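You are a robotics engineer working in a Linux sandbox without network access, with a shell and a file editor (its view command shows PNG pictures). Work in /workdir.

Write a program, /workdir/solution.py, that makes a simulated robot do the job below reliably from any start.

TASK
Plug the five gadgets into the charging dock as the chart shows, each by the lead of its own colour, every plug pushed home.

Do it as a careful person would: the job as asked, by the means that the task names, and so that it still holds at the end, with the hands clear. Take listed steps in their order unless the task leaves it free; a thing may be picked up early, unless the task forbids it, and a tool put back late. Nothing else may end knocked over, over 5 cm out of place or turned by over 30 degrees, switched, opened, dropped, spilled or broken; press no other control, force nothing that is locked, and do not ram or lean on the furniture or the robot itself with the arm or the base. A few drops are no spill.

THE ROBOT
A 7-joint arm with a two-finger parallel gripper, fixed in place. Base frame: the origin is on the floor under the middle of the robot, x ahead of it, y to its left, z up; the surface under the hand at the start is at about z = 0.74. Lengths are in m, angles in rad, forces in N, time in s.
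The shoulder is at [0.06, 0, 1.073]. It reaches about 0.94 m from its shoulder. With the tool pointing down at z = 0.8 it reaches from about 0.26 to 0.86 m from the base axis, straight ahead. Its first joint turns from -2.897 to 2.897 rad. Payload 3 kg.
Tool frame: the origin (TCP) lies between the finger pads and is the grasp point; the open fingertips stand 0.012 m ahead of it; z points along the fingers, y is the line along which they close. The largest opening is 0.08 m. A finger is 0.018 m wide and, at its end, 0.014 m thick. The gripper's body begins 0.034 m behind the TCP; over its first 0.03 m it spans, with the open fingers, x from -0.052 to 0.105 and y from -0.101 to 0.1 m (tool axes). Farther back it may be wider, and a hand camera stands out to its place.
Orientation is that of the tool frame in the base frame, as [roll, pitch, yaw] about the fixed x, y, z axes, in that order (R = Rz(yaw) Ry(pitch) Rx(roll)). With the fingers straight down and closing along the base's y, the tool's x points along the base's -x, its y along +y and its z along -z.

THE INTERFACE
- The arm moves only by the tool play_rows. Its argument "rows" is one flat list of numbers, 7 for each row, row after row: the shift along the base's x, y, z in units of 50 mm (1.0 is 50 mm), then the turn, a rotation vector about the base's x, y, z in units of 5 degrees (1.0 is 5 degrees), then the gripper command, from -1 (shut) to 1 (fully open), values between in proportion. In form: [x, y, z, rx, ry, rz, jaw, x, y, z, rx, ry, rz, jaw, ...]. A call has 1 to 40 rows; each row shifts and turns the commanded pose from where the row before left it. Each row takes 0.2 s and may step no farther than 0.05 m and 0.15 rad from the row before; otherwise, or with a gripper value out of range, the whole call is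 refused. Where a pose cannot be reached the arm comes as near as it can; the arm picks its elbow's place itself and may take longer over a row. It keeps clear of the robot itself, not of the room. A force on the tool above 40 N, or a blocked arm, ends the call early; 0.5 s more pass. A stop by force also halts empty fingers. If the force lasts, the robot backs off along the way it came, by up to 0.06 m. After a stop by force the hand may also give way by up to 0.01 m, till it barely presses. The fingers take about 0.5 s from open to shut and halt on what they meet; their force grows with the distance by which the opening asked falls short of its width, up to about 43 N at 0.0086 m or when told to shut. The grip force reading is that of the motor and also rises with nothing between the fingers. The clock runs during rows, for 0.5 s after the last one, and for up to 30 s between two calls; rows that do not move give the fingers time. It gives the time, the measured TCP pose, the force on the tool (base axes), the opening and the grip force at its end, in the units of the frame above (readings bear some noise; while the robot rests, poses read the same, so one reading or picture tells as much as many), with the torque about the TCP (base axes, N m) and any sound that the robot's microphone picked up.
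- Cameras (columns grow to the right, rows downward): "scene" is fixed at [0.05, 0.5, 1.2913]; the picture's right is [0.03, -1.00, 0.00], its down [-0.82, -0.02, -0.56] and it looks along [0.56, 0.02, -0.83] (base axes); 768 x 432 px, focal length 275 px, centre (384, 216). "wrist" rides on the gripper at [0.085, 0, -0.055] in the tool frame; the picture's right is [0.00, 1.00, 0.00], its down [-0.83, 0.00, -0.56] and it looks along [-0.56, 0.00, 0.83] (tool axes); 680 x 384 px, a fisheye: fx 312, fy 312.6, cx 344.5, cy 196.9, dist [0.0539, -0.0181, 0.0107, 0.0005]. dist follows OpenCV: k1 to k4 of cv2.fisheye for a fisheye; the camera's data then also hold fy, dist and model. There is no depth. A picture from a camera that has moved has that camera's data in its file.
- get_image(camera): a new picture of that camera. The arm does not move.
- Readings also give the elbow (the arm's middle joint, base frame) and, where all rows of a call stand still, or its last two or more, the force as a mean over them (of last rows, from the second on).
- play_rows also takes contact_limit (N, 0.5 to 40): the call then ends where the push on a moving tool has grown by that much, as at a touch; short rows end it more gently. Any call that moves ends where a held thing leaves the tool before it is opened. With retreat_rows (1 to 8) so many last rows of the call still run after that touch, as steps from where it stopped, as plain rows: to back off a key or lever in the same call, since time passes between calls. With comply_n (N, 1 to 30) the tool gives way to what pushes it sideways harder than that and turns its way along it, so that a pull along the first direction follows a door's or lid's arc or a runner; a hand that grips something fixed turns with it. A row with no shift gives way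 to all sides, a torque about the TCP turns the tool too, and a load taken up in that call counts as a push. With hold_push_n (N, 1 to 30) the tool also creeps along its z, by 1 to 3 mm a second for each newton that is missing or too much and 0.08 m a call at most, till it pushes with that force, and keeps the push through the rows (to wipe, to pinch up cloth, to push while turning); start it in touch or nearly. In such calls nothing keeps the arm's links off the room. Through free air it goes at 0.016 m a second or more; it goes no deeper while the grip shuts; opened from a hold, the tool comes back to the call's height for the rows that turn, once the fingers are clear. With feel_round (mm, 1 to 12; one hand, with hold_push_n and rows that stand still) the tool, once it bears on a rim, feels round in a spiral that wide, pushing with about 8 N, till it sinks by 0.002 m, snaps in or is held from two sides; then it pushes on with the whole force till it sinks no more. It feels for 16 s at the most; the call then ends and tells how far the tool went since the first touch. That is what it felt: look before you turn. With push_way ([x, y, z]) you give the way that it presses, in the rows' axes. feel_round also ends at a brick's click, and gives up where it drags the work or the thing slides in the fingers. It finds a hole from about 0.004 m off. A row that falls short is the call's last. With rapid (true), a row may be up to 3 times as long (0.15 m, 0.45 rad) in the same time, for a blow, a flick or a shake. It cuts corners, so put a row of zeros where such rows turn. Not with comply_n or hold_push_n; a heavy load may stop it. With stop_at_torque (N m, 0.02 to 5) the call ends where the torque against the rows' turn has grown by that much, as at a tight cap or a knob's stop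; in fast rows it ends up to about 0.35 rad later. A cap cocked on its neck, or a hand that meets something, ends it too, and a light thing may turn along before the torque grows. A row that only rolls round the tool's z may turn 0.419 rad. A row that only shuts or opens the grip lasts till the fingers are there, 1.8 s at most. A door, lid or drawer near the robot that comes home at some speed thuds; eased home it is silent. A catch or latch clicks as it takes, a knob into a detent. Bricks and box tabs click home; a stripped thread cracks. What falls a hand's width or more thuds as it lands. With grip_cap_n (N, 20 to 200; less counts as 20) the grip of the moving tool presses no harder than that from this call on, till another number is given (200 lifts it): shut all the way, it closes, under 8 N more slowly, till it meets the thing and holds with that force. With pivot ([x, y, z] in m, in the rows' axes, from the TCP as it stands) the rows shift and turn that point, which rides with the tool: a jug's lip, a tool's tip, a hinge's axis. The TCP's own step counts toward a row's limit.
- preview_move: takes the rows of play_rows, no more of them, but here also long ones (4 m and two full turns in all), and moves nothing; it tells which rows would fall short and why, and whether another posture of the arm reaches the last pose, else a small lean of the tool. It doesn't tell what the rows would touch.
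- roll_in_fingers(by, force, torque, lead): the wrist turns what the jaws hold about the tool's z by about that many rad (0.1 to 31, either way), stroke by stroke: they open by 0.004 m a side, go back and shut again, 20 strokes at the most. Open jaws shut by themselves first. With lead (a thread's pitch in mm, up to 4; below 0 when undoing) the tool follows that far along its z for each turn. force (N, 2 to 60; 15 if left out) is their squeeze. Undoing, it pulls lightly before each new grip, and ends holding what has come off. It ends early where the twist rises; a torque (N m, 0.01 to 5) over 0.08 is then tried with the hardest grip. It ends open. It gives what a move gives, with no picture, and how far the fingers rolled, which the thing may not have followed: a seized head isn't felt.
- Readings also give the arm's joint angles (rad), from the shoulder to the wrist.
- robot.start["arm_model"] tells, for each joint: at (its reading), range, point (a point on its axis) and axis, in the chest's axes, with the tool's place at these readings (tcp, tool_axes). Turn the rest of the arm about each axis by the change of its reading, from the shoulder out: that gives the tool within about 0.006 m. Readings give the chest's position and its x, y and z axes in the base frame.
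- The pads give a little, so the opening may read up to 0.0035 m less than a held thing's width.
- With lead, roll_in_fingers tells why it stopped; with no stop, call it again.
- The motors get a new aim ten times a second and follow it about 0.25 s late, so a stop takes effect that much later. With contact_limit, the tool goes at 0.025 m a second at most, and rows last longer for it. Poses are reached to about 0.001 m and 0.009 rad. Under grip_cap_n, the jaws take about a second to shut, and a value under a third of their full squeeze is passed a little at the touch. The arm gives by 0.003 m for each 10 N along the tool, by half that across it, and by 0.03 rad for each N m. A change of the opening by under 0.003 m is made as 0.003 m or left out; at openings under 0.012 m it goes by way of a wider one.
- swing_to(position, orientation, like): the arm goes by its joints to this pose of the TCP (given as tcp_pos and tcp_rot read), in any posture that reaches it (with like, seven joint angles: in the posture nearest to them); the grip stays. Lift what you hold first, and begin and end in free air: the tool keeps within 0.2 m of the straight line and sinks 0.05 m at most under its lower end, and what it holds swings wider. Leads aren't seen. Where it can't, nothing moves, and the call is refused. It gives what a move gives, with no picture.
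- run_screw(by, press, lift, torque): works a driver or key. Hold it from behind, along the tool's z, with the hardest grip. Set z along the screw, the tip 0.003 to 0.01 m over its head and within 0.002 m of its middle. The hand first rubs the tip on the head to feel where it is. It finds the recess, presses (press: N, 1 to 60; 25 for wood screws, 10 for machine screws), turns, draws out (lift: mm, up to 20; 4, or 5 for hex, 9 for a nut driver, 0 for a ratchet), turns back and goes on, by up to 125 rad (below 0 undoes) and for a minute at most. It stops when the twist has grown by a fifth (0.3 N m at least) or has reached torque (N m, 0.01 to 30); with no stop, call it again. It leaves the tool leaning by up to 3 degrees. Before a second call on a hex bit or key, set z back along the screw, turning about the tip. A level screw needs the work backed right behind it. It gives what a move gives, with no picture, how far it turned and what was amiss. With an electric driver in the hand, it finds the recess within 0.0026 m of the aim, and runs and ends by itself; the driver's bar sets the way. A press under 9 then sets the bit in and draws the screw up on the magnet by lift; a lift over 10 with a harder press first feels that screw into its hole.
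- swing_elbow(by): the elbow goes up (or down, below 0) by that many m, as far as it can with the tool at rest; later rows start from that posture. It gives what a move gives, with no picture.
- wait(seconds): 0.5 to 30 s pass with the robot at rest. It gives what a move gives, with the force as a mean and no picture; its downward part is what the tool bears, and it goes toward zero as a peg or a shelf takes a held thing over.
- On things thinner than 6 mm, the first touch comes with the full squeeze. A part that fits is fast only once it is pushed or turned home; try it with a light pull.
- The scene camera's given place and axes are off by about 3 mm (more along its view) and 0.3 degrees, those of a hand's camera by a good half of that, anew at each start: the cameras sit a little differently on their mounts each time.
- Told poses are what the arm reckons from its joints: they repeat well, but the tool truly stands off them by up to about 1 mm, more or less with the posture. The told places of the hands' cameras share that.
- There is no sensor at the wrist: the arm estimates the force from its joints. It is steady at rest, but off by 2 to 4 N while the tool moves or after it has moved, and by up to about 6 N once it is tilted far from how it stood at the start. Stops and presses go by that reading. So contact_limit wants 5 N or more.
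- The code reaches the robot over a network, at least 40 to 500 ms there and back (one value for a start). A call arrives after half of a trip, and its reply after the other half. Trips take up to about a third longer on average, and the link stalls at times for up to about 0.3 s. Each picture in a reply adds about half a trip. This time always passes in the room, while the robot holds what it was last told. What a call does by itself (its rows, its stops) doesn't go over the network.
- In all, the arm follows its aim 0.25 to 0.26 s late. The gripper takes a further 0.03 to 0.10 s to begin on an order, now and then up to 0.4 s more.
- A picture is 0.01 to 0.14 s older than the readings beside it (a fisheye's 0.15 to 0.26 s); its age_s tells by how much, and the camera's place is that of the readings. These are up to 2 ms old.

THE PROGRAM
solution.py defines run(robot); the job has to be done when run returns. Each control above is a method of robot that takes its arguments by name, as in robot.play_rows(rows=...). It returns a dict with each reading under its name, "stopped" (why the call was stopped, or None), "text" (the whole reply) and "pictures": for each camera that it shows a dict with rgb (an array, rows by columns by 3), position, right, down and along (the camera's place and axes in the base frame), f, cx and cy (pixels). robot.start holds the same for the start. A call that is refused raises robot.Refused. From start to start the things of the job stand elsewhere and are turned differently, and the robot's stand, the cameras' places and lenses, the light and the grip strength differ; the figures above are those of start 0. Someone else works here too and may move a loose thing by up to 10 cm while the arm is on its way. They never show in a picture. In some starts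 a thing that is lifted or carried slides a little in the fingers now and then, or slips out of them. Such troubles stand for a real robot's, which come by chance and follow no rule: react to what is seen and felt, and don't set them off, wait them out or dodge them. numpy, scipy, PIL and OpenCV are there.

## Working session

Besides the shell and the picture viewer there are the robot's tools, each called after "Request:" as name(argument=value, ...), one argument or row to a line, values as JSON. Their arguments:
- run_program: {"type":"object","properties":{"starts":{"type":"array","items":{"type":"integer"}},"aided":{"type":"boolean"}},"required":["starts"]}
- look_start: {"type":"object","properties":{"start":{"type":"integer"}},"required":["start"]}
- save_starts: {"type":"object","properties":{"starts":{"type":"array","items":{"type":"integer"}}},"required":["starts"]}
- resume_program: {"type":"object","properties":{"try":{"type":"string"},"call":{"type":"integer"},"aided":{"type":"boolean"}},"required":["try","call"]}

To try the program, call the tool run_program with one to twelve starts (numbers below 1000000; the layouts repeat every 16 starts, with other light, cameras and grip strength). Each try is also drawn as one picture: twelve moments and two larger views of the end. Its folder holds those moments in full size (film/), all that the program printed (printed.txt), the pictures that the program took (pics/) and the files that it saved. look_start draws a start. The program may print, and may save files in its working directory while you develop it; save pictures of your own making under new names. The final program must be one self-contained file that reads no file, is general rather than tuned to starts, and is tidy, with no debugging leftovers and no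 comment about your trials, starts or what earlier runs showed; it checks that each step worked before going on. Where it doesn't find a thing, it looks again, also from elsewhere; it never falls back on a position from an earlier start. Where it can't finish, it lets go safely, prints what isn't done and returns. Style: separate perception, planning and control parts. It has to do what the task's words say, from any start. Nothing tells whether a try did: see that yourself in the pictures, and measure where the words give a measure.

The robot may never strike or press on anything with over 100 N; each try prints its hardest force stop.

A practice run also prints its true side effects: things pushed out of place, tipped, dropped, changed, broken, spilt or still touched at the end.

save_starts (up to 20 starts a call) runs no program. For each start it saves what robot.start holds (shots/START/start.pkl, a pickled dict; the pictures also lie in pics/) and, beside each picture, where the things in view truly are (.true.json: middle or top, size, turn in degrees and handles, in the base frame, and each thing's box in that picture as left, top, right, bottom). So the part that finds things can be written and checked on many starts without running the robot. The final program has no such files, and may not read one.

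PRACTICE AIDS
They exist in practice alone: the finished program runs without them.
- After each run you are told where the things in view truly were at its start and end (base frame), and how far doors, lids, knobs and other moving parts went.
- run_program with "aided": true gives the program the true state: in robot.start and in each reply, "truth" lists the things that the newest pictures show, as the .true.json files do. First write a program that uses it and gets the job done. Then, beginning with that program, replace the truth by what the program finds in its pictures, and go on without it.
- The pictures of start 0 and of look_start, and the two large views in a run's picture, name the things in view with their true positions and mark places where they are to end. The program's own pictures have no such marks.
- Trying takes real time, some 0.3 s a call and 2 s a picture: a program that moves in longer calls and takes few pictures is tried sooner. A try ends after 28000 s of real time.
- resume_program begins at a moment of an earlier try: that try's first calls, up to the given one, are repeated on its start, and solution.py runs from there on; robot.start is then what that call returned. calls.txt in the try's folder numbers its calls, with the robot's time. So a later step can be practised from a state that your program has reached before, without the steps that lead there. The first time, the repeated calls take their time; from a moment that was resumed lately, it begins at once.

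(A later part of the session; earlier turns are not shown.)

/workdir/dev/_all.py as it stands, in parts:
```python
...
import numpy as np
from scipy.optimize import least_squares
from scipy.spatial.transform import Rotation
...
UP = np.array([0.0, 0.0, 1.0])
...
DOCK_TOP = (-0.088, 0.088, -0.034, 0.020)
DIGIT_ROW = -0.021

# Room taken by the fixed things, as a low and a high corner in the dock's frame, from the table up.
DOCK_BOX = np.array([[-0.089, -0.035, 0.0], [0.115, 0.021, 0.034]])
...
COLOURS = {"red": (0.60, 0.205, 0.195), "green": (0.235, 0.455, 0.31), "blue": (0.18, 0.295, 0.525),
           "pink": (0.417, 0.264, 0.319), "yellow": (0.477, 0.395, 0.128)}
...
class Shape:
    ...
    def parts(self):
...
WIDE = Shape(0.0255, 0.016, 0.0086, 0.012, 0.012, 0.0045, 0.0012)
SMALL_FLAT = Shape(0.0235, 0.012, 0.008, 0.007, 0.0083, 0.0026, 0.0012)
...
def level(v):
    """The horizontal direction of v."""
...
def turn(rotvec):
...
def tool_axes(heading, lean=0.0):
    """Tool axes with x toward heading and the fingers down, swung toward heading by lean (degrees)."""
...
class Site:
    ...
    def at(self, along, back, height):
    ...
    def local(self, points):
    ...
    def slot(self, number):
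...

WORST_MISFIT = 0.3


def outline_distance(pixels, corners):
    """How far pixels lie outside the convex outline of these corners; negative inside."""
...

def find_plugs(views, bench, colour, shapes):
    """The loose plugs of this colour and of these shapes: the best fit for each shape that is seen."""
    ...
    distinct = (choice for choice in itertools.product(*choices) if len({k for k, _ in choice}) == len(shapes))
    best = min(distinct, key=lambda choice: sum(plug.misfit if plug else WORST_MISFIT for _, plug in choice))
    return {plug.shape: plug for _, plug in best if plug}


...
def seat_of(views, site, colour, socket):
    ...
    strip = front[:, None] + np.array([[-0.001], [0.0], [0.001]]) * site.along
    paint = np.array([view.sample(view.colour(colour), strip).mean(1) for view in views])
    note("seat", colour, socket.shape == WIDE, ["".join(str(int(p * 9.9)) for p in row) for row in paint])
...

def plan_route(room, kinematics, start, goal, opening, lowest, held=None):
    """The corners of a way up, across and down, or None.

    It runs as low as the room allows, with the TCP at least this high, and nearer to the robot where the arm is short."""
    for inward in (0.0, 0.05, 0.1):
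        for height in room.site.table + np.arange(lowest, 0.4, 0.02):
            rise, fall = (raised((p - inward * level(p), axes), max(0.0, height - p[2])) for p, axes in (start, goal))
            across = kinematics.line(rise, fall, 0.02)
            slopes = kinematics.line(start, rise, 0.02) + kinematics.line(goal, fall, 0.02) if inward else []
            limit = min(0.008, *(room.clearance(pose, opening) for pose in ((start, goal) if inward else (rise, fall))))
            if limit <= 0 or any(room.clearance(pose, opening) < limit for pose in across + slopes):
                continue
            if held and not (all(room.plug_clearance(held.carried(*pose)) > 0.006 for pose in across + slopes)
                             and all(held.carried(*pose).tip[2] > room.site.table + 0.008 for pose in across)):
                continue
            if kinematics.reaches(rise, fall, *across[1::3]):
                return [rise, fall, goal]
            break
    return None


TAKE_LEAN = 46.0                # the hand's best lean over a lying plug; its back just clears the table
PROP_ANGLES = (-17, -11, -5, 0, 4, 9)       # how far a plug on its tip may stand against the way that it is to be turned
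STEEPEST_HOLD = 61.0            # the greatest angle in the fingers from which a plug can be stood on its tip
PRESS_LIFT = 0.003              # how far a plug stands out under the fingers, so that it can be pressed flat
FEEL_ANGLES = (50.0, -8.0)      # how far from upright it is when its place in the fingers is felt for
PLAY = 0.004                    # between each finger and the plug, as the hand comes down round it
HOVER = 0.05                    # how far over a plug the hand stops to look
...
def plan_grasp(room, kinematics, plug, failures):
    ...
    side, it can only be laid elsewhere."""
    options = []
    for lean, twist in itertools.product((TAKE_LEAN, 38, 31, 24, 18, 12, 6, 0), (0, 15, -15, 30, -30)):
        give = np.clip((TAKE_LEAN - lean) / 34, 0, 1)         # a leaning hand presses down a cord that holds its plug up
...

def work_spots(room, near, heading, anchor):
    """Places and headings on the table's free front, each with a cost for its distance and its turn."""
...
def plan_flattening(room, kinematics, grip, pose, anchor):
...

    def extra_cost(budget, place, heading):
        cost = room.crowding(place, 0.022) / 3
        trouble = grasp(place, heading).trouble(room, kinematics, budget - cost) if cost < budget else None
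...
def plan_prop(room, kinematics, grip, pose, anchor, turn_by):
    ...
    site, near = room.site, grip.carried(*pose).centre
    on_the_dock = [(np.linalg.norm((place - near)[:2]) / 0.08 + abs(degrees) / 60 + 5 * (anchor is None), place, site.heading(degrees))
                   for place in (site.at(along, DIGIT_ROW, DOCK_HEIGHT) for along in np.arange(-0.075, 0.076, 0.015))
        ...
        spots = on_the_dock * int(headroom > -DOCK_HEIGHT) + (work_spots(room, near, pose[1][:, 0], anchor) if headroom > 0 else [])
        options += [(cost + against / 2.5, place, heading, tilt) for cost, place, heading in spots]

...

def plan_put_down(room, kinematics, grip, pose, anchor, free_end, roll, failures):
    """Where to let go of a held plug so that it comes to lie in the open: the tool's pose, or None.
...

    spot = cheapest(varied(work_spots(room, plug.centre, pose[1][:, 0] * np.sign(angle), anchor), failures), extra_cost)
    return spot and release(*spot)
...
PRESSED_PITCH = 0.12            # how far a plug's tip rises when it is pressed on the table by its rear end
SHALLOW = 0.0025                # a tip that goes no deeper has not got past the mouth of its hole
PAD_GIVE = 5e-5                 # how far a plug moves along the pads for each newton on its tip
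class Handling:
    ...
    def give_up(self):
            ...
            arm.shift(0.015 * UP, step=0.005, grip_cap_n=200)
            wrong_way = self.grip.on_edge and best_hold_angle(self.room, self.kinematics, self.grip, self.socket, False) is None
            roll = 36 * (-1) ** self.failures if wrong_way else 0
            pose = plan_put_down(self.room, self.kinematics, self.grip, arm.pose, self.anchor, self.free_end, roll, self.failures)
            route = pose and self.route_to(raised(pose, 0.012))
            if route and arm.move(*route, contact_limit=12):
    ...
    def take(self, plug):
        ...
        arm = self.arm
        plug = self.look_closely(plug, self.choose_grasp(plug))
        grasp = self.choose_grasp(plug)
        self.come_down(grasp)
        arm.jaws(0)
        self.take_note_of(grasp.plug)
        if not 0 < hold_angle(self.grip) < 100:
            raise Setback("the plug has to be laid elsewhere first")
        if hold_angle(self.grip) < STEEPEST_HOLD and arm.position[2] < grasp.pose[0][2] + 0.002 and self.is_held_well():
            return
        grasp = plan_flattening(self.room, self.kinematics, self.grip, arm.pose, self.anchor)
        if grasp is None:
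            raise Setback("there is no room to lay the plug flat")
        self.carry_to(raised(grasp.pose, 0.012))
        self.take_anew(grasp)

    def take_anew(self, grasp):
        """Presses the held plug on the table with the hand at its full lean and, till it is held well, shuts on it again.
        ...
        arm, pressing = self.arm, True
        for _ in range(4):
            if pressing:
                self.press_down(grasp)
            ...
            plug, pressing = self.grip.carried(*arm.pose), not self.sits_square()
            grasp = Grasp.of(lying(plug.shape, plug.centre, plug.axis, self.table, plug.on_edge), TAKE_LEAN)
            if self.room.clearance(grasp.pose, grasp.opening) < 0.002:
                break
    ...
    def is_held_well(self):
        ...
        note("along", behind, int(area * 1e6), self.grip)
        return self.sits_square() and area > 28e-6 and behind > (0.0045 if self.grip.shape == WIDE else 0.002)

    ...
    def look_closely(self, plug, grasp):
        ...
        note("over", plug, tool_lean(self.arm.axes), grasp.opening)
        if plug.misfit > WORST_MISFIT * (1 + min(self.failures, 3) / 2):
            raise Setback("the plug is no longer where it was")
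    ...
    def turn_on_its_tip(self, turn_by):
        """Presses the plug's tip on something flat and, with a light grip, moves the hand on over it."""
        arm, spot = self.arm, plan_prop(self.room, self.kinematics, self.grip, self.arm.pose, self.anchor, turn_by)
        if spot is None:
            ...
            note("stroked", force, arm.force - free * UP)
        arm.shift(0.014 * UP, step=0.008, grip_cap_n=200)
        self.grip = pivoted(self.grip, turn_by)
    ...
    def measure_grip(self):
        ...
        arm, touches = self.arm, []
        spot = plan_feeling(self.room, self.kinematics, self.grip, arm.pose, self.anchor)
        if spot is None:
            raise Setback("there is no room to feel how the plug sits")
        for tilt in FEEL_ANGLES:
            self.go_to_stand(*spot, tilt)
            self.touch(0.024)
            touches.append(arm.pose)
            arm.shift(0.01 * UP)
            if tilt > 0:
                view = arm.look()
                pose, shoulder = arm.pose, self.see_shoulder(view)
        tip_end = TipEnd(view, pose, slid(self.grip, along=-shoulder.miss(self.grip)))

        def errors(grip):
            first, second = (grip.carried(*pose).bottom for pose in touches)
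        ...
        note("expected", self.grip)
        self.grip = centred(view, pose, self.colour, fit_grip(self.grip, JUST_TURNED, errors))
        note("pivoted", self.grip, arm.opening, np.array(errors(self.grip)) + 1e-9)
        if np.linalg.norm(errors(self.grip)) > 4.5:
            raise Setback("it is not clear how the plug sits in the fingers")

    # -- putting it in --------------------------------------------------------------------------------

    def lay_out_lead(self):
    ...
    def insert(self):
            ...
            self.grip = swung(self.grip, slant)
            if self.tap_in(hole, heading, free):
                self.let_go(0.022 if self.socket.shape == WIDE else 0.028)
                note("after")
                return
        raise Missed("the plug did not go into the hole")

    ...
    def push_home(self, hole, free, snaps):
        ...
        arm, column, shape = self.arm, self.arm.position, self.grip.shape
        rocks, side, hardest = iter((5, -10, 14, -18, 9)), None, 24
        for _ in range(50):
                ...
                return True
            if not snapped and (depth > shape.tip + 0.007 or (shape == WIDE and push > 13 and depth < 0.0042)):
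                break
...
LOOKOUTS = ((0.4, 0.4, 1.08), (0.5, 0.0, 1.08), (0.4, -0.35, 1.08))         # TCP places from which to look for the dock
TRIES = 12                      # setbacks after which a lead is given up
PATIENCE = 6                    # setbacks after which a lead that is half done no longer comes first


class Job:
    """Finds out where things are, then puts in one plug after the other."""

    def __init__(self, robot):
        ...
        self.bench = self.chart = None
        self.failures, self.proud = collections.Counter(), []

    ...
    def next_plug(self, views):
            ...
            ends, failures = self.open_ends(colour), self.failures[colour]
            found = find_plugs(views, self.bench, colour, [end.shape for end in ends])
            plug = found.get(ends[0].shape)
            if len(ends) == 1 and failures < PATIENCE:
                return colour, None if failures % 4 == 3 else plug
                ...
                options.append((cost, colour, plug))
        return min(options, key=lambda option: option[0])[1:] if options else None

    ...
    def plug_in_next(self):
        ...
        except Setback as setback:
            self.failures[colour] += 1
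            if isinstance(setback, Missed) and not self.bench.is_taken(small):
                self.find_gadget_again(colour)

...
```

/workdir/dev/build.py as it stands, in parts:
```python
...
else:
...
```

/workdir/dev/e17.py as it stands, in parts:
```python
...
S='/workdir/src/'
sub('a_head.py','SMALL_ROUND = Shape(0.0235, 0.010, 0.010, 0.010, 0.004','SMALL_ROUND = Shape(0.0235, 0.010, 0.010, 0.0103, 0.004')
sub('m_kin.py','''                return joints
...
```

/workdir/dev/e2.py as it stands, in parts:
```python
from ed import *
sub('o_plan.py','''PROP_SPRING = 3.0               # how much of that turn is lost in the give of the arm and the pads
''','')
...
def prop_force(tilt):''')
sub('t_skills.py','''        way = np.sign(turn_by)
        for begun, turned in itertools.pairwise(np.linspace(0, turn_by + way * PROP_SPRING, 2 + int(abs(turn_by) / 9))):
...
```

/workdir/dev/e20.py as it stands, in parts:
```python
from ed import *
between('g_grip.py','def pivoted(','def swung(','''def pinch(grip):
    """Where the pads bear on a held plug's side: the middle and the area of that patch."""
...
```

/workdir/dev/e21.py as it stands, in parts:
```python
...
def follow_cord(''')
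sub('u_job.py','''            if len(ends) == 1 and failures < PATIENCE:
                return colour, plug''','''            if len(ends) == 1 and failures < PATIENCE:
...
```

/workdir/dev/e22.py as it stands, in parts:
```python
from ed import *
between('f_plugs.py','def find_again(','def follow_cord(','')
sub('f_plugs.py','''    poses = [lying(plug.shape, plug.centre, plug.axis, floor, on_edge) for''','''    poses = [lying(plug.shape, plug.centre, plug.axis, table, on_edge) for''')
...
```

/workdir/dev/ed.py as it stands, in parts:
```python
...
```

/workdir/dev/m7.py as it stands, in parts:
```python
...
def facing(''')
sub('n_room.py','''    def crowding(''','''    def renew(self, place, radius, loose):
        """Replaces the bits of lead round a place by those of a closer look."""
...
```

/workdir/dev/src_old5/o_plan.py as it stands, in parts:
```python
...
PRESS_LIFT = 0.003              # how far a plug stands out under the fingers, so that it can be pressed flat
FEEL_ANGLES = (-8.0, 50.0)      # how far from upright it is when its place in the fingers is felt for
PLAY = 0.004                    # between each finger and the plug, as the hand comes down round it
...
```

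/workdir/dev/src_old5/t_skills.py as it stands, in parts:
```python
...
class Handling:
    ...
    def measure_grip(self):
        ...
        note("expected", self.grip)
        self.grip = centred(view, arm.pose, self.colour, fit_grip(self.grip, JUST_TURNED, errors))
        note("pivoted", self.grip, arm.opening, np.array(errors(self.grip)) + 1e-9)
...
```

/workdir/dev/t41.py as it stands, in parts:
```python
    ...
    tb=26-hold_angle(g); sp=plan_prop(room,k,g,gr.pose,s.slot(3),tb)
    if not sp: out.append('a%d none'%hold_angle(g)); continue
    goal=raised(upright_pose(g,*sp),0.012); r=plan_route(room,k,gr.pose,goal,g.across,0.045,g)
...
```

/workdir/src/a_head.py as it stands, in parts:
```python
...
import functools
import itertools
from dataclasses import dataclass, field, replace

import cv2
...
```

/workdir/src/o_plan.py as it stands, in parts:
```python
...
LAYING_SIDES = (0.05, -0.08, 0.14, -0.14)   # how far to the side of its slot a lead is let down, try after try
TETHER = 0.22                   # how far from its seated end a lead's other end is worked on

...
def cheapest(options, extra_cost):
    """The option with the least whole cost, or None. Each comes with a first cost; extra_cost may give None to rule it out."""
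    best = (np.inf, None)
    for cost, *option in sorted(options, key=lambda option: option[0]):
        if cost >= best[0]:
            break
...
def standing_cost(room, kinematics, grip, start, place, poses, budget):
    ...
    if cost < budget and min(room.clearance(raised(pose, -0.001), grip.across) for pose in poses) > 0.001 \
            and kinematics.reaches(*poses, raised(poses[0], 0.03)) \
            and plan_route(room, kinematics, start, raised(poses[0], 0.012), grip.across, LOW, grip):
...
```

View /workdir/dev/a.png

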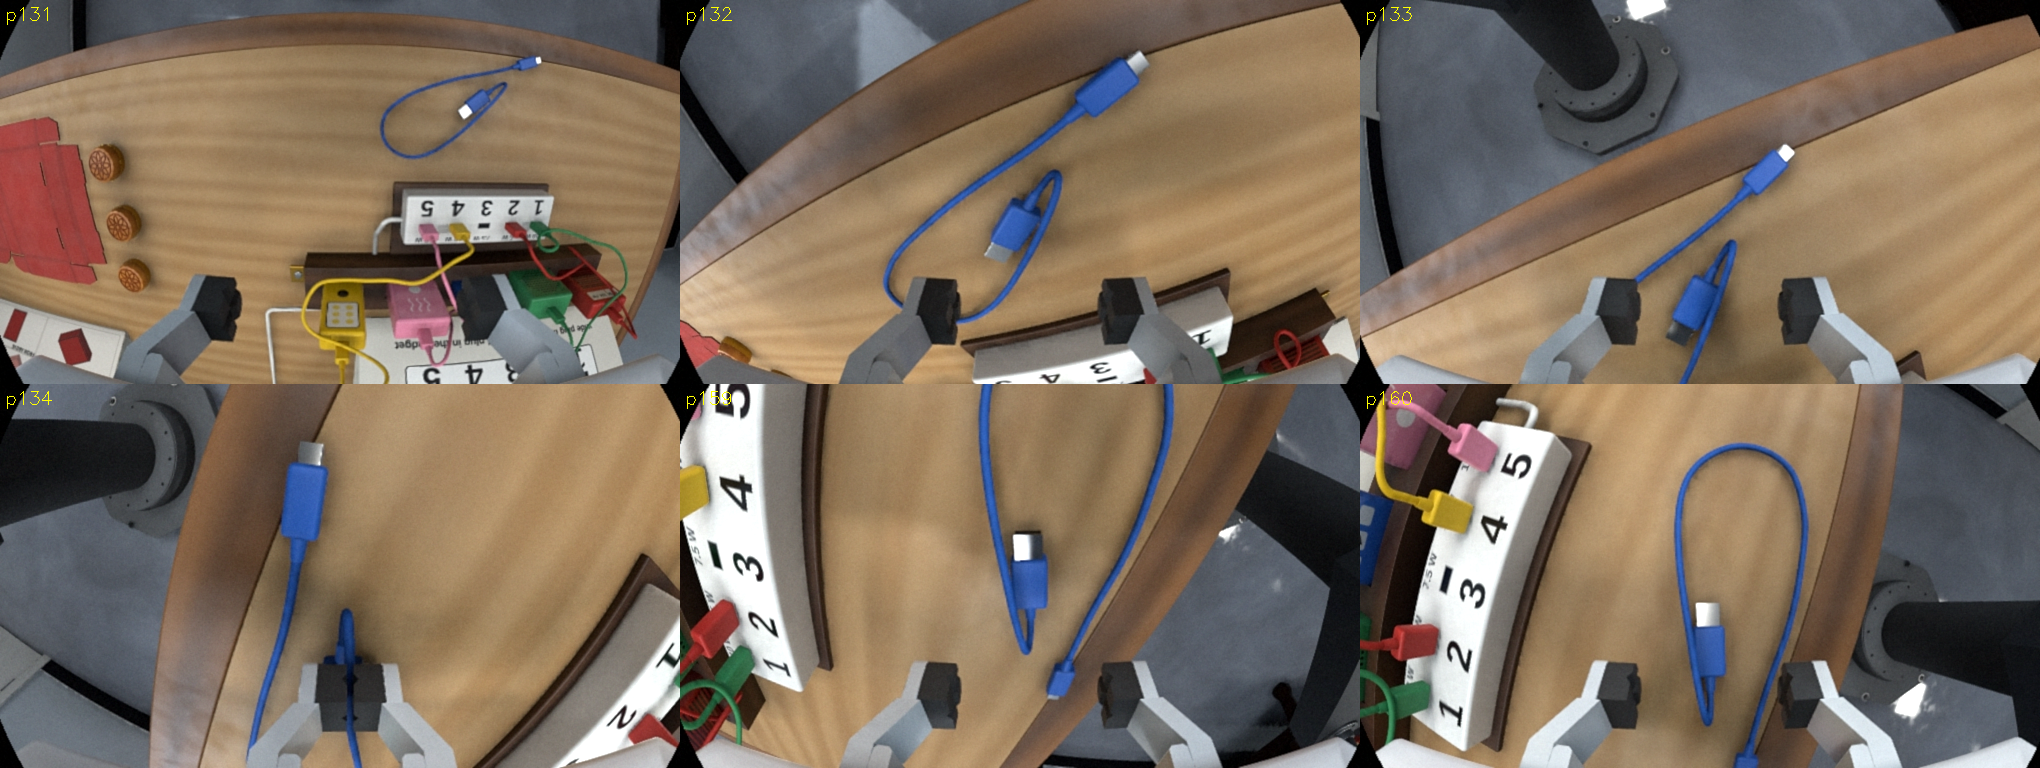

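```bash
cd /workdir/dev; cat > e3.py <<'EOF'
from ed import *
O,T,U='o_plan.py','t_skills.py','u_job.py'
sub(O,'FEEL_ANGLES = (50.0, -8.0)','FEEL_ANGLES = (-8.0, 50.0)')
sub('a_head.py','''DIGIT_ROW = -0.021
''','''DIGIT_ROW = -0.021
TABLE_FRONT = -0.22
''')
between('n_room.py','def plan_route(',None,'''def plan_route(room, kinematics, start, goal, opening, lowest, held=None):
    """The corners of a way up, across and down, or None.

    It runs as low as the room allows, with the TCP at least this high. Where the arm cannot follow it, it runs nearer to the
    robot, or with the fingers straight down, or at last with less room to spare round a held plug."""
    def is_free(rise, fall, across, slopes, margin):
        limit = min(0.008, *(room.clearance(pose, opening) for pose in ((start, goal) if slopes else (rise, fall))))
        if limit <= 0 or any(room.clearance(pose, opening) < limit - 1e-6 for pose in across + slopes):
            return False
        return held is None or (all(room.plug_clearance(held.carried(*pose)) > margin for pose in across)
                                and all(room.plug_clearance(held.carried(*pose)) > 0.006 for pose in slopes)
                                and all(held.carried(*pose).tip[2] > room.site.table + 0.008 for pose in across))

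    for margin, upright, inward in itertools.product((0.025, 0.008) if held else (0,), (False, True), (0.0, 0.05, 0.1)):
        for height in room.site.table + np.arange(lowest, 0.4, 0.02):
            rise, fall = (raised((p - inward * level(p), axes), max(0.0, height - p[2])) for p, axes in (start, goal))
            corners = [rise, *((p, tool_axes(axes[:, 0])) for p, axes in (rise, fall) if upright), fall]
            across = [pose for a, b in itertools.pairwise(corners) for pose in kinematics.line(a, b, 0.02)]
            slopes = kinematics.line(start, rise, 0.02) + kinematics.line(goal, fall, 0.02) if inward else []
            if is_free(rise, fall, across, slopes, margin):
                if kinematics.reaches(*corners, *across[1::3]):
                    return corners + [goal]
                break
    return None


''')
sub(O,'''        options += [(cost + against / 2.5, place, heading, tilt) for cost, place, heading in spots]''',
'''        options += [(cost + max(against / 2.5, against / 6), place, heading, tilt) for cost, place, heading in spots]''')
sub(O,"abs(degrees) / 60 + 5 * (anchor is None)","abs(degrees) / 60 + 9 * (anchor is None)")
sub(O,'''    options = []
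    for lean, twist in itertools.product((TAKE_LEAN''','''    if room.site.local(plug.centre)[1] < TABLE_FRONT:
        return None
    options = []
    for lean, twist in itertools.product((TAKE_LEAN''')
sub(O,'''def work_spots(''','''def plan_toppling(room, kinematics, plug, failures):
    """Two poses between which the shut fingers brush across a plug that lies on edge, and so tip it onto a face. Or None."""
    def stroke(side, twist, lean):
        heading, floor = turn(np.radians(twist) * UP) @ plug.axis, room.site.table + plug.shape.thickness + 0.0012
        across = side * np.cross(UP, level(plug.axis))
        return [fingers_at(plug.centre + way * across, heading, lean, floor) for way in (-0.028, 0.012)]

    def extra_cost(budget, *way):
        first, last = stroke(*way)
        cost = (room.in_the_way(first, finger_boxes(0.0), 0.002) + room.crowding(last[0], 0.01)) / 10
        if cost < budget and min(room.clearance(pose, 0.0) for pose in (first, last)) > 0.004 \\
                and kinematics.reaches(first, last, raised(first, HOVER)):
            return cost
        return None

    options = [(abs(twist) / 90 + lean / 20 + 3 * (side != (-1) ** failures), side, twist, lean)
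               for side in (1, -1) for twist in (0, 180) for lean in (0, 20)]
    best = cheapest(options, extra_cost)
    return best and stroke(*best)


def work_spots(''')
between(O,'def plan_put_down(','    def extra_cost(budget, place, heading):\n        pose = release','''def plan_put_down(room, kinematics, grip, pose, anchor, free_end, failures):
    """Where to let go of a held plug so that it comes to lie in the open: the tool's pose, or None.

    It is kept far along the table from the lead's free end, lest the slack hang over the edge."""
    plug, angle = grip.carried(*pose), hold_angle(grip)

    def release(place, heading):
        axes = tool_axes(heading * np.copysign(1, angle), np.clip(np.copysign(90, angle) - angle, -25, 40))
        lowest = min(min(np.vstack(grip.parts() + [FINGER_ENDS]) @ axes[2]), min(HAND_CORNERS @ axes[2]) - 0.004)
        return place - (axes @ grip.centre) * (1, 1, 0) + (0.002 - lowest) * UP, axes

''')
sub(O,'pose[1][:, 0] * np.sign(angle), anchor)','pose[1][:, 0] * np.copysign(1, angle), anchor)')
between(T,'            wrong_way = self.grip.on_edge','            route = pose and','''            pose = plan_put_down(self.room, self.kinematics, self.grip, arm.pose, self.anchor, self.free_end, self.failures)
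''')
between(T,'        plug = self.look_closely(plug, self.choose_grasp(plug))','        if not 0 < hold_angle','''        plug = self.look_closely(plug, self.choose_grasp(plug))
        if plug.on_edge and not self.fits_on_edge(plug.shape):
            self.topple(plug)
            raise Setback("the plug had to be tipped onto a face first")
        grasp = self.choose_grasp(plug)
        self.come_down(grasp)
        arm.jaws(0)
        if arm.opening < 0.004 and plug.hold[2] > self.table + plug.height:
            arm.jaws(grasp.opening)
            grasp = self.choose_grasp(lying(plug.shape, plug.centre, plug.axis, self.table))
            self.come_down(grasp)
            arm.jaws(0)
        self.take_note_of(grasp.plug)
''')
sub(T,'''    def take_anew(self, grasp):''','''    def fits_on_edge(self, shape):
        """Tells whether the hand has room at the socket with a plug that it holds by its broad faces."""
        return shape != WIDE and self.failures % 4 != 2 \\
            and plan_insertion(self.room, self.kinematics, replace(rear_grip(shape, 14), on_edge=True), self.socket) is not None

    def topple(self, plug):
        """Tips a plug that lies on edge onto a face."""
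        stroke = plan_toppling(self.room, self.kinematics, plug, self.failures)
        if stroke is None:
            raise Setback("the hand has no room beside the plug")
        note("topple")
        self.go_over(raised(stroke[0], HOVER), 0.0)
        if self.arm.move(stroke[0], step=0.005, contact_limit=7):
            self.arm.move(stroke[1], step=0.004, contact_limit=10)
        self.arm.shift(0.03 * UP, step=0.007)

    def take_anew(self, grasp):''')
sub(T,'''        for _ in range(4):
            if pressing:''','''        for tries in range(4):
            if pressing:''')
sub(T,'''plug.axis, self.table, plug.on_edge), TAKE_LEAN)
            if self.room''','''plug.axis, self.table, plug.on_edge), TAKE_LEAN, shift=0.0015 * tries)
            if self.room''')
between(T,'        for tilt in FEEL_ANGLES:\n            self.go_to_stand','        def errors(grip):','''        for tilt in FEEL_ANGLES:
            self.go_to_stand(*spot, tilt)
            self.touch(0.024)
            touches.append(arm.pose)
            arm.shift(0.01 * UP)
        view = arm.look()
        shoulder = self.see_shoulder(view)
        tip_end = TipEnd(view, arm.pose, slid(self.grip, along=-shoulder.miss(self.grip)))

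''')
sub(T,'self.grip = centred(view, pose, self.colour, fit_grip(','self.grip = centred(view, arm.pose, self.colour, fit_grip(')
sub(T,'''            raise Setback("it is not clear how the plug sits in the fingers")
''','''            raise Setback("it is not clear how the plug sits in the fingers")
        if pinch(self.grip)[1] < LEAST_PINCH or hold_angle(self.grip) < 4:
            raise Setback("the plug has been turned too far to be pushed")
''')
sub(T,'area > 28e-6','area > LEAST_PINCH')
sub(T,'SHALLOW = 0.0025 ','LEAST_PINCH = 28e-6             # the least area of a plug\'s side that the pads have to bear on\nSHALLOW = 0.0025 ')
sub(T,'arm.shift(0.014 * UP, step=0.008, grip_cap_n=200)','arm.shift(0.022 * UP, step=0.008, grip_cap_n=200)')
sub(T,'plan_prop(self.room, self.kinematics, self.grip, self.arm.pose,','plan_prop(self.room, self.kinematics, self.grip, self.arm.aim,')
sub(T,'plan_feeling(self.room, self.kinematics, self.grip, arm.pose,','plan_feeling(self.room, self.kinematics, self.grip, arm.aim,')
between(T,'        rocks, side, hardest = iter','            if not snapped and (depth > shape.tip','''        rocks, side, hardest, depth = iter((5, -10, 14, -18, 9)), None, 24, 0.0
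        for _ in range(50):
            before, depth, push, snapped = depth, self.depth_in(hole), arm.force[2] - free, arm.snaps > snaps
            note("push", depth, push, snapped, arm.position - column, arm.force)
            if snapped and push > (19 if depth < before + 0.0006 else 29):
                note("home", depth, push, snapped)
                return True
''')
sub(T,'''            if self.tap_in(hole, heading, free):
                self.let_go(0.022 if self.socket.shape == WIDE else 0.028)
                note("after")
                return
''','''            snaps = self.arm.snaps
            if self.tap_in(hole, heading, free):
                self.let_go(0.022 if self.socket.shape == WIDE else 0.028)
                note("after")
                if self.arm.snaps == snaps:
                    with contextlib.suppress(Setback):
                        self.press_again()
                return
''')
sub('f_plugs.py','def find_plugs(views, bench, colour, shapes):','''def worst_misfit(failures):
    """The misfit up to which something is taken for a plug. It grows with each failure, for a plug may be half hidden."""
    return 0.3 * (1 + min(failures, 4) / 2)


def find_plugs(views, bench, colour, shapes, failures):''')
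sub('f_plugs.py','else WORST_MISFIT for','else worst_misfit(failures) for')
sub('f_plugs.py','WORST_MISFIT = 0.3\n\n\n','')
sub(T,'WORST_MISFIT * (1 + min(self.failures, 3) / 2)','worst_misfit(self.failures)')
sub(U,'[end.shape for end in ends])','[end.shape for end in ends], failures)')
between(U,'            if len(ends) == 1 and failures < PATIENCE:','        return min(options','''            stalled = ends[0].shape != WIDE and (plug is None or self.stalls[colour] >= STALLS)
            if len(ends) == 1 and failures < PATIENCE:
                return colour, None if stalled else plug
            if stalled:
                options.append((2 + 0.4 * failures, colour, None))
            elif plug:
                cramped = Grasp.of(plug, TAKE_LEAN).trouble(room, kinematics, 3) is None
                cost = 1.5 * crossings_over(views, self.bench, colour, plug) + cramped + 0.4 * failures + 0.01 * rank
                options.append((cost, colour, plug))
''')
sub(U,'TRIES = 12  ','TRIES = 16  ')
sub(U,'''

class Job:''','''STALLS = 3                      # setbacks with its small plug after which a lead is pulled out and laid anew


class Job:''')
sub(U,'no longer comes firstSTALLS','no longer comes first\nSTALLS')
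sub(U,'self.failures, self.proud = collections.Counter(), []','self.failures, self.stalls, self.proud = collections.Counter(), collections.Counter(), []')
sub(U,'''            self.failures[colour] += 1
            if isinstance''','''            self.failures[colour] += 1
            self.stalls[colour] += self.bench.is_taken(wide)
            if isinstance''')
sub(U,'''            self.failures[colour] += 1
        self.handling''','''            self.failures[colour] += 1
            self.stalls[colour] = 0
        self.handling''')
EOF
python3 e3.py; python3 build.py 20; cat > t51.py <<'EOF'
from lib import *
import _all
_all.note=lambda *a:None
for run,ps in (('050_start48',(101,102,103)),('050_start49',(98,99,100))):
    st,b,lens,k=state(run); P=rpics(run); site=b.site
    for colour in ('green','blue'):
      for socket in (b.sockets[colour],Socket(site.slot(st['chart'][colour]),WIDE)):
        heights = np.arange(0.0015, 0.012, 0.001)
        front = socket.place + heights[:, None] * UP - socket.shape.tip_thickness / 2 * site.back
        strip = front[:, None] + np.array([[-0.001], [0.0], [0.001]]) * site.along
        v=loadv(P[ps[1]],lens); print(run,colour,name(socket.shape),v.sample(v.light,strip).mean(1).round(2))
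EOF
python3 t51.py
```

```text
050_start48 green s [0.09 0.15 0.24 0.28 0.25 0.19 0.16 0.17 0.17 0.17 0.17]
050_start48 green W [0.22 0.23 0.23 0.23 0.23 0.23 0.23 0.23 0.23 0.23 0.24]
050_start48 blue s [0.54 0.72 0.77 0.76 0.76 0.77 0.7  0.52 0.65 0.83 0.86]
050_start48 blue W [0.06 0.04 0.11 0.37 0.72 0.88 0.9  0.9  0.91 0.91 0.88]
050_start49 green s [0.25 0.22 0.19 0.17 0.16 0.16 0.16 0.15 0.16 0.16 0.16]
050_start49 green W [0.25 0.25 0.25 0.25 0.25 0.25 0.26 0.26 0.26 0.26 0.26]
050_start49 blue s [0.22 0.23 0.23 0.23 0.24 0.24 0.24 0.24 0.25 0.25 0.26]
050_start49 blue W [0.27 0.28 0.28 0.29 0.29 0.29 0.29 0.3  0.3  0.3  0.3 ]Traceback (most recent call last):
  File "/workdir/dev/e3.py", line 186, in <module>
    sub(U,'no longer comes firstSTALLS','no longer comes first\nSTALLS')
    ~~~^^^^^^^^^^^^^^^^^^^^^^^^^^^^^^^^^^^^^^^^^^^^^^^^^^^^^^^^^^^^^^^^^
  File "/workdir/dev/ed.py", line 2, in sub
    f='/workdir/src/'+f; s=open(f).read(); assert s.count(a)>=1,(f,a); open(f,'w').write(s.replace(a,b) if n==0 else s.replace(a,b,n))
                                                  ^^^^^^^^^^^^^
AssertionError: ('/workdir/src/u_job.py', 'no longer comes firstSTALLS')
```

```bash
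cd /workdir/dev; sed -n 1,24p ../src/u_job.py; python3 - <<'EOF'
from lib import *
st,b,lens,k=state('050_start48'); P=rpics('050_start48')
ims=[]
for p in (101,102,103):
    v=loadv(P[p],lens); so=b.sockets['green']; pl=Plug(SMALL_FLAT,so.place+0.008*UP,np.eye(3)); ims.append(crop(v,pl,0.06,400,plugs=[]))
cv2.imwrite('a.png',np.hstack(ims))
EOF
```

```text
# ======================================================================================================
# The job
# ======================================================================================================

# Places of the wrist camera (along, back, height in the dock's frame) with the hand's heading and lean.
SURVEY_VIEWS = ((-0.15, -0.03, 0.27, -65, 0), (-0.03, -0.03, 0.24, 0, 0), (0.17, 0, 0.29, 85, 0), (0, -0.07, 0.26, 0, -28))
SPARE_SURVEY_VIEWS = ((0.1, -0.05, 0.25, 10, -10), (-0.08, -0.1, 0.26, -10, -25), (0.04, -0.12, 0.3, 0, -30), (-0.1, 0, 0.3, -30, 0))
TABLE_VIEWS = ((0.15, -0.135, 0.33, 0, 15), (-0.15, -0.135, 0.33, 0, 15))
SPARE_TABLE_VIEWS = ((-0.28, -0.04, 0.33, -40, 20), (0, -0.05, 0.33, 0, 20), (0.28, -0.04, 0.33, 40, 20))
CHECK_VIEWS = ((-0.1, -0.17, 0.17, 0, -25), (0, -0.17, 0.19, 0, -22), (0.1, -0.17, 0.17, 0, -25))
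LOOKOUTS = ((0.4, 0.4, 1.08), (0.5, 0.0, 1.08), (0.4, -0.35, 1.08))         # TCP places from which to look for the dock
TRIES = 16                      # setbacks after which a lead is given up
PATIENCE = 6                    # setbacks after which a lead that is half done no longer comes first
STALLS = 3                      # setbacks with its small plug after which a lead is pulled out and laid anew


class Job:
    """Finds out where things are, then puts in one plug after the other."""

    def __init__(self, robot):
        self.robot, self.arm = robot, Arm(robot)
        self.bench = self.chart = None
        self.failures, self.proud = collections.Counter(), []
```

View /workdir/dev/a.png

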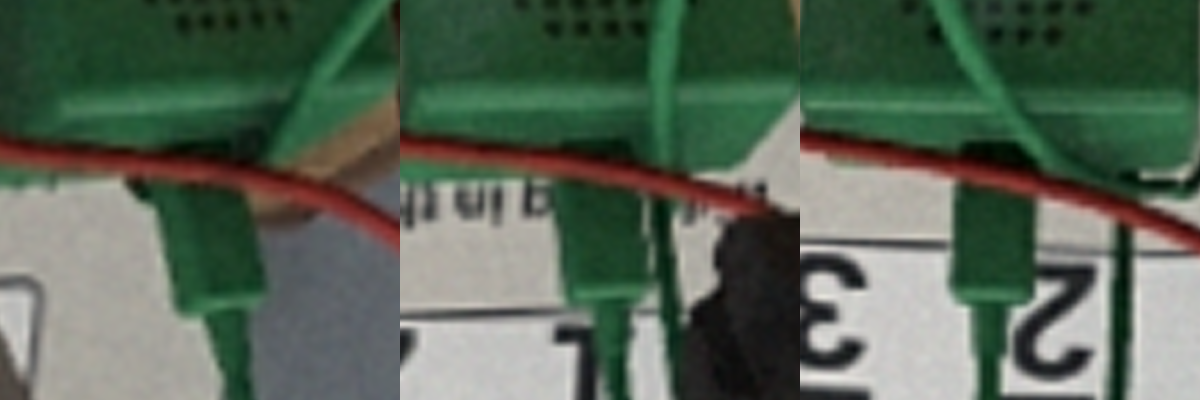

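```bash
cd /workdir/dev; cat > e4.py <<'EOF'
from ed import *
U='u_job.py'
sub(U,'self.failures, self.proud = collections.Counter(), []','self.failures, self.stalls, self.proud = collections.Counter(), collections.Counter(), []')
sub(U,'''            self.failures[colour] += 1
            if isinstance''','''            self.failures[colour] += 1
            self.stalls[colour] += self.bench.is_taken(wide)
            if isinstance''')
sub(U,'''            self.failures[colour] += 1
        self.handling''','''            self.failures[colour] += 1
            self.stalls[colour] = 0
        self.handling''')
between('g_grip.py','    paint = np.array([view.sample(view.colour(colour), strip)',None,'''    paint = {name: np.array([view.sample(view.colour(name), strip).mean(1) for view in views]) for name in COLOURS}
    note("seat", colour, socket.shape == WIDE, ["".join(str(int(p * 9.9)) for p in row) for row in paint[colour]])
    if paint[colour][:, heights > 0.011].mean(1).max() < 0.5:
        return "gone"
    plug_or_cord = scipy.ndimage.maximum_filter1d(sum(paint.values()), 3, axis=1)
    return "proud" if plug_or_cord[:, heights < 0.006].max(0).min() < 0.4 else "home"


''')
sub('g_grip.py','scipy.ndimage.maximum_filter1d(sum(paint.values()), 3, axis=1)','paint.pop(colour) + maximum_filter1d(sum(paint.values()), 5, axis=1)')
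sub('a_head.py','from scipy.optimize','from scipy.ndimage import maximum_filter1d\nfrom scipy.optimize')
EOF
python3 e4.py; python3 build.py 20; cat > t52.py <<'EOF'
from lib import *
import _all,time
_all.note=lambda *a:None
st,b,lens,k=state('050_start48'); P=rpics('050_start48')
for ps in ((101,102,103),(104,105,106)):
    views=[loadv(P[p],lens) for p in ps]
    print([(c,seat_of(views,b.site,c,s)) for c,s in b.sockets.items()])
hd=lambda s,x: round(np.degrees(np.arctan2(x@s.along,-x@s.back)))
for lay in (0,1,2,3,7,10,13,15):
  b,k=fake(lay); s=b.site; room=Room(b); out=[]; t=time.time()
  for kind,d,n,h,p,anch in (('W',-0.19,-0.1,90,0,0),('W',0.15,-0.06,-100,0,0),('s',-0.016,-0.119,7,-16,1),('s',0.13,-0.13,10,-10,1)):
    sh=WIDE if kind=='W' else SMALL_FLAT; anchor=s.slot(3) if anch else None
    pl=lying(sh,s.at(d,n,0),s.heading(h),s.table,False,np.radians(p)); gr=plan_grasp(room,k,pl,0); g=gr.plug.seen_from(*gr.pose)
    tb=26-hold_angle(g); sp=plan_prop(room,k,g,gr.pose,anchor,tb)
    if not sp: out.append('a%d none'%hold_angle(g)); continue
    goal=raised(upright_pose(g,*sp),0.012); r=plan_route(room,k,gr.pose,goal,g.across,0.045,g)
    end=raised(prop_pose(g,*sp,tb),0.022); g2=pivoted(g,tb); f=plan_feeling(room,k,g2,end,anchor)
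    r2=f and plan_route(room,k,end,raised(upright_pose(g2,*f,-8),0.012),g.across,0.045,g2)
    out.append('%s a%d h%d t%d %s %s'%(kind,hold_angle(g),s.local(sp[0])[2]*1000,sp[2],r and [int(s.local(x[0])[2]*1000) for x in r],r2 and [int(s.local(x[0])[2]*1000) for x in r2]))
  pl=lying(WIDE,s.at(0.08,-0.149,0),s.heading(-50),s.table,True); tp=plan_toppling(room,k,pl,0)
  print(lay,' | '.join(out),bool(tp),[plan_insertion(room,k,replace(rear_grip(SMALL_FLAT,14),on_edge=True),so) is not None for so in b.sockets.values()],'%.1fs'%(time.time()-t))
EOF
python3 t52.py
```

```text
[('red', 'home'), ('green', 'home'), ('blue', 'gone'), ('pink', 'home'), ('yellow', 'home')]
[('red', 'home'), ('green', 'home'), ('blue', 'gone'), ('pink', 'home'), ('yellow', 'home')]
0 W a44 h0 t4 [45, 48, 48] [57, 49, 49] | W a44 h0 t4 [64, 64, 48] [57, 49, 49] | s a55 h33 t4 [104, 104, 72] [84, 84, 41] | s a49 h33 t0 [104, 104, 74] [104, 104, 42] True [True, True, True, True, True] 3.3s
1 W a44 h0 t4 [45, 48, 48] [57, 49, 49] | W a44 h0 t4 [64, 64, 48] [57, 49, 49] | s a55 h33 t4 [104, 104, 72] [84, 84, 41] | s a49 h33 t0 [104, 104, 74] [104, 104, 42] True [True, True, True, True, True] 3.4s
2 W a44 h0 t4 [45, 48, 48] [57, 49, 49] | W a44 h0 t4 [64, 64, 48] [57, 49, 49] | s a55 h33 t4 [104, 104, 72] [84, 84, 41] | s a49 h33 t0 [104, 104, 74] [81, 45, 42] True [True, True, True, True, True] 2.7s
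3 W a44 h0 t4 [45, 48, 48] [57, 49, 49] | W a44 h0 t4 [64, 64, 48] [57, 49, 49] | s a55 h33 t4 [104, 104, 72] [84, 84, 41] | s a49 h33 t0 [104, 104, 74] [104, 104, 42] True [False, True, True, True, True] 2.2s
7 W a44 h0 t4 [45, 48, 48] [57, 49, 49] | W a44 h0 t4 [64, 64, 48] [57, 49, 49] | s a55 h33 t4 [104, 104, 72] None | s a49 h33 t0 [104, 104, 74] [104, 104, 42] True [True, True, True, True, True] 402.7s
10 W a44 h0 t4 [45, 48, 48] [57, 49, 49] | W a44 h0 t4 [64, 64, 48] [57, 49, 49] | s a55 h33 t4 [104, 104, 72] [84, 84, 41] | s a49 h33 t0 [104, 104, 74] [104, 104, 42] True [True, True, True, True, True] 2.7s
13 W a44 h0 t4 [45, 48, 48] [57, 49, 49] | W a44 h0 t4 [64, 64, 48] [57, 49, 49] | s a55 h33 t4 [104, 104, 72] [84, 84, 41] | s a49 h33 t0 [104, 104, 74] [104, 104, 42] True [True, True, True, True, True] 2.2s
15 W a44 h0 t4 [45, 48, 48] [57, 49, 49] | W a44 h0 t4 [64, 64, 48] [57, 49, 49] | s a55 h33 t4 [104, 104, 72] [84, 84, 41] | s a49 h33 t0 [104, 104, 74] [104, 104, 42] True [True, True, True, True, True] 2.1s
```

```bash
cd /workdir/dev; cat > e5.py <<'EOF'
from ed import *
O='o_plan.py'
sub(O,'kinematics.reaches(*poses, raised(poses[0], 0.03))','kinematics.reaches(*poses, raised(poses[0], 0.03), raised(poses[-1], 0.03))')
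sub(O,'''    best = (np.inf, None)
    for cost, *option in sorted(options, key=lambda option: option[0]):
        if cost >= best[0]:''','''    best, deadline = (np.inf, None), time.process_time() + THINKING_TIME
    for cost, *option in sorted(options, key=lambda option: option[0]):
        if cost >= best[0] or time.process_time() > deadline:''')
sub(O,'TETHER = 0.22 ','THINKING_TIME = 30.0            # how long a search for the best way may take\nTETHER = 0.22 ')
sub('a_head.py','import itertools\n','import itertools\nimport time\n')
EOF
python3 e5.py; sed -i 's/for lay in (0,1,2,3,7,10,13,15)/for lay in (7,9)/' t52.py; python3 t52.py | tail -2; python3 build.py 24
```

```text
7 W a44 h0 t4 [45, 48, 48] [57, 49, 49] | W a44 h0 t4 [64, 64, 48] [57, 49, 49] | s a55 h33 t4 [104, 104, 72] [84, 84, 41] | s a49 h33 t0 [104, 104, 74] [104, 104, 42] True [True, True, True, True, True] 3.2s
9 W a44 h0 t4 [45, 48, 48] [57, 49, 49] | W a44 h0 t4 [64, 64, 48] [57, 49, 49] | s a55 h33 t4 [104, 104, 72] [84, 84, 41] | s a49 h33 t0 [104, 104, 74] [104, 104, 42] True [True, True, True, True, True] 3.0s
```

```bash
cd /workdir; ls; ls runs | tail -8; wc -l src/*.py solution.py
```

```text
dev
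pics
runs
shots
solution.py
src
start0
048_start47
049_start47
050_start48
050_start49
050_start50
050_start55
050_start57
051_start55
   252 src/a_head.py
   155 src/b_cam.py
    98 src/c_dock.py
    27 src/d_gadgets.py
    29 src/e_chart.py
   171 src/f_plugs.py
   137 src/g_grip.py
    72 src/m_kin.py
   102 src/n_room.py
   368 src/o_plan.py
   103 src/s_arm.py
   523 src/t_skills.py
   217 src/u_job.py
  2322 solution.py
  4576 total
```

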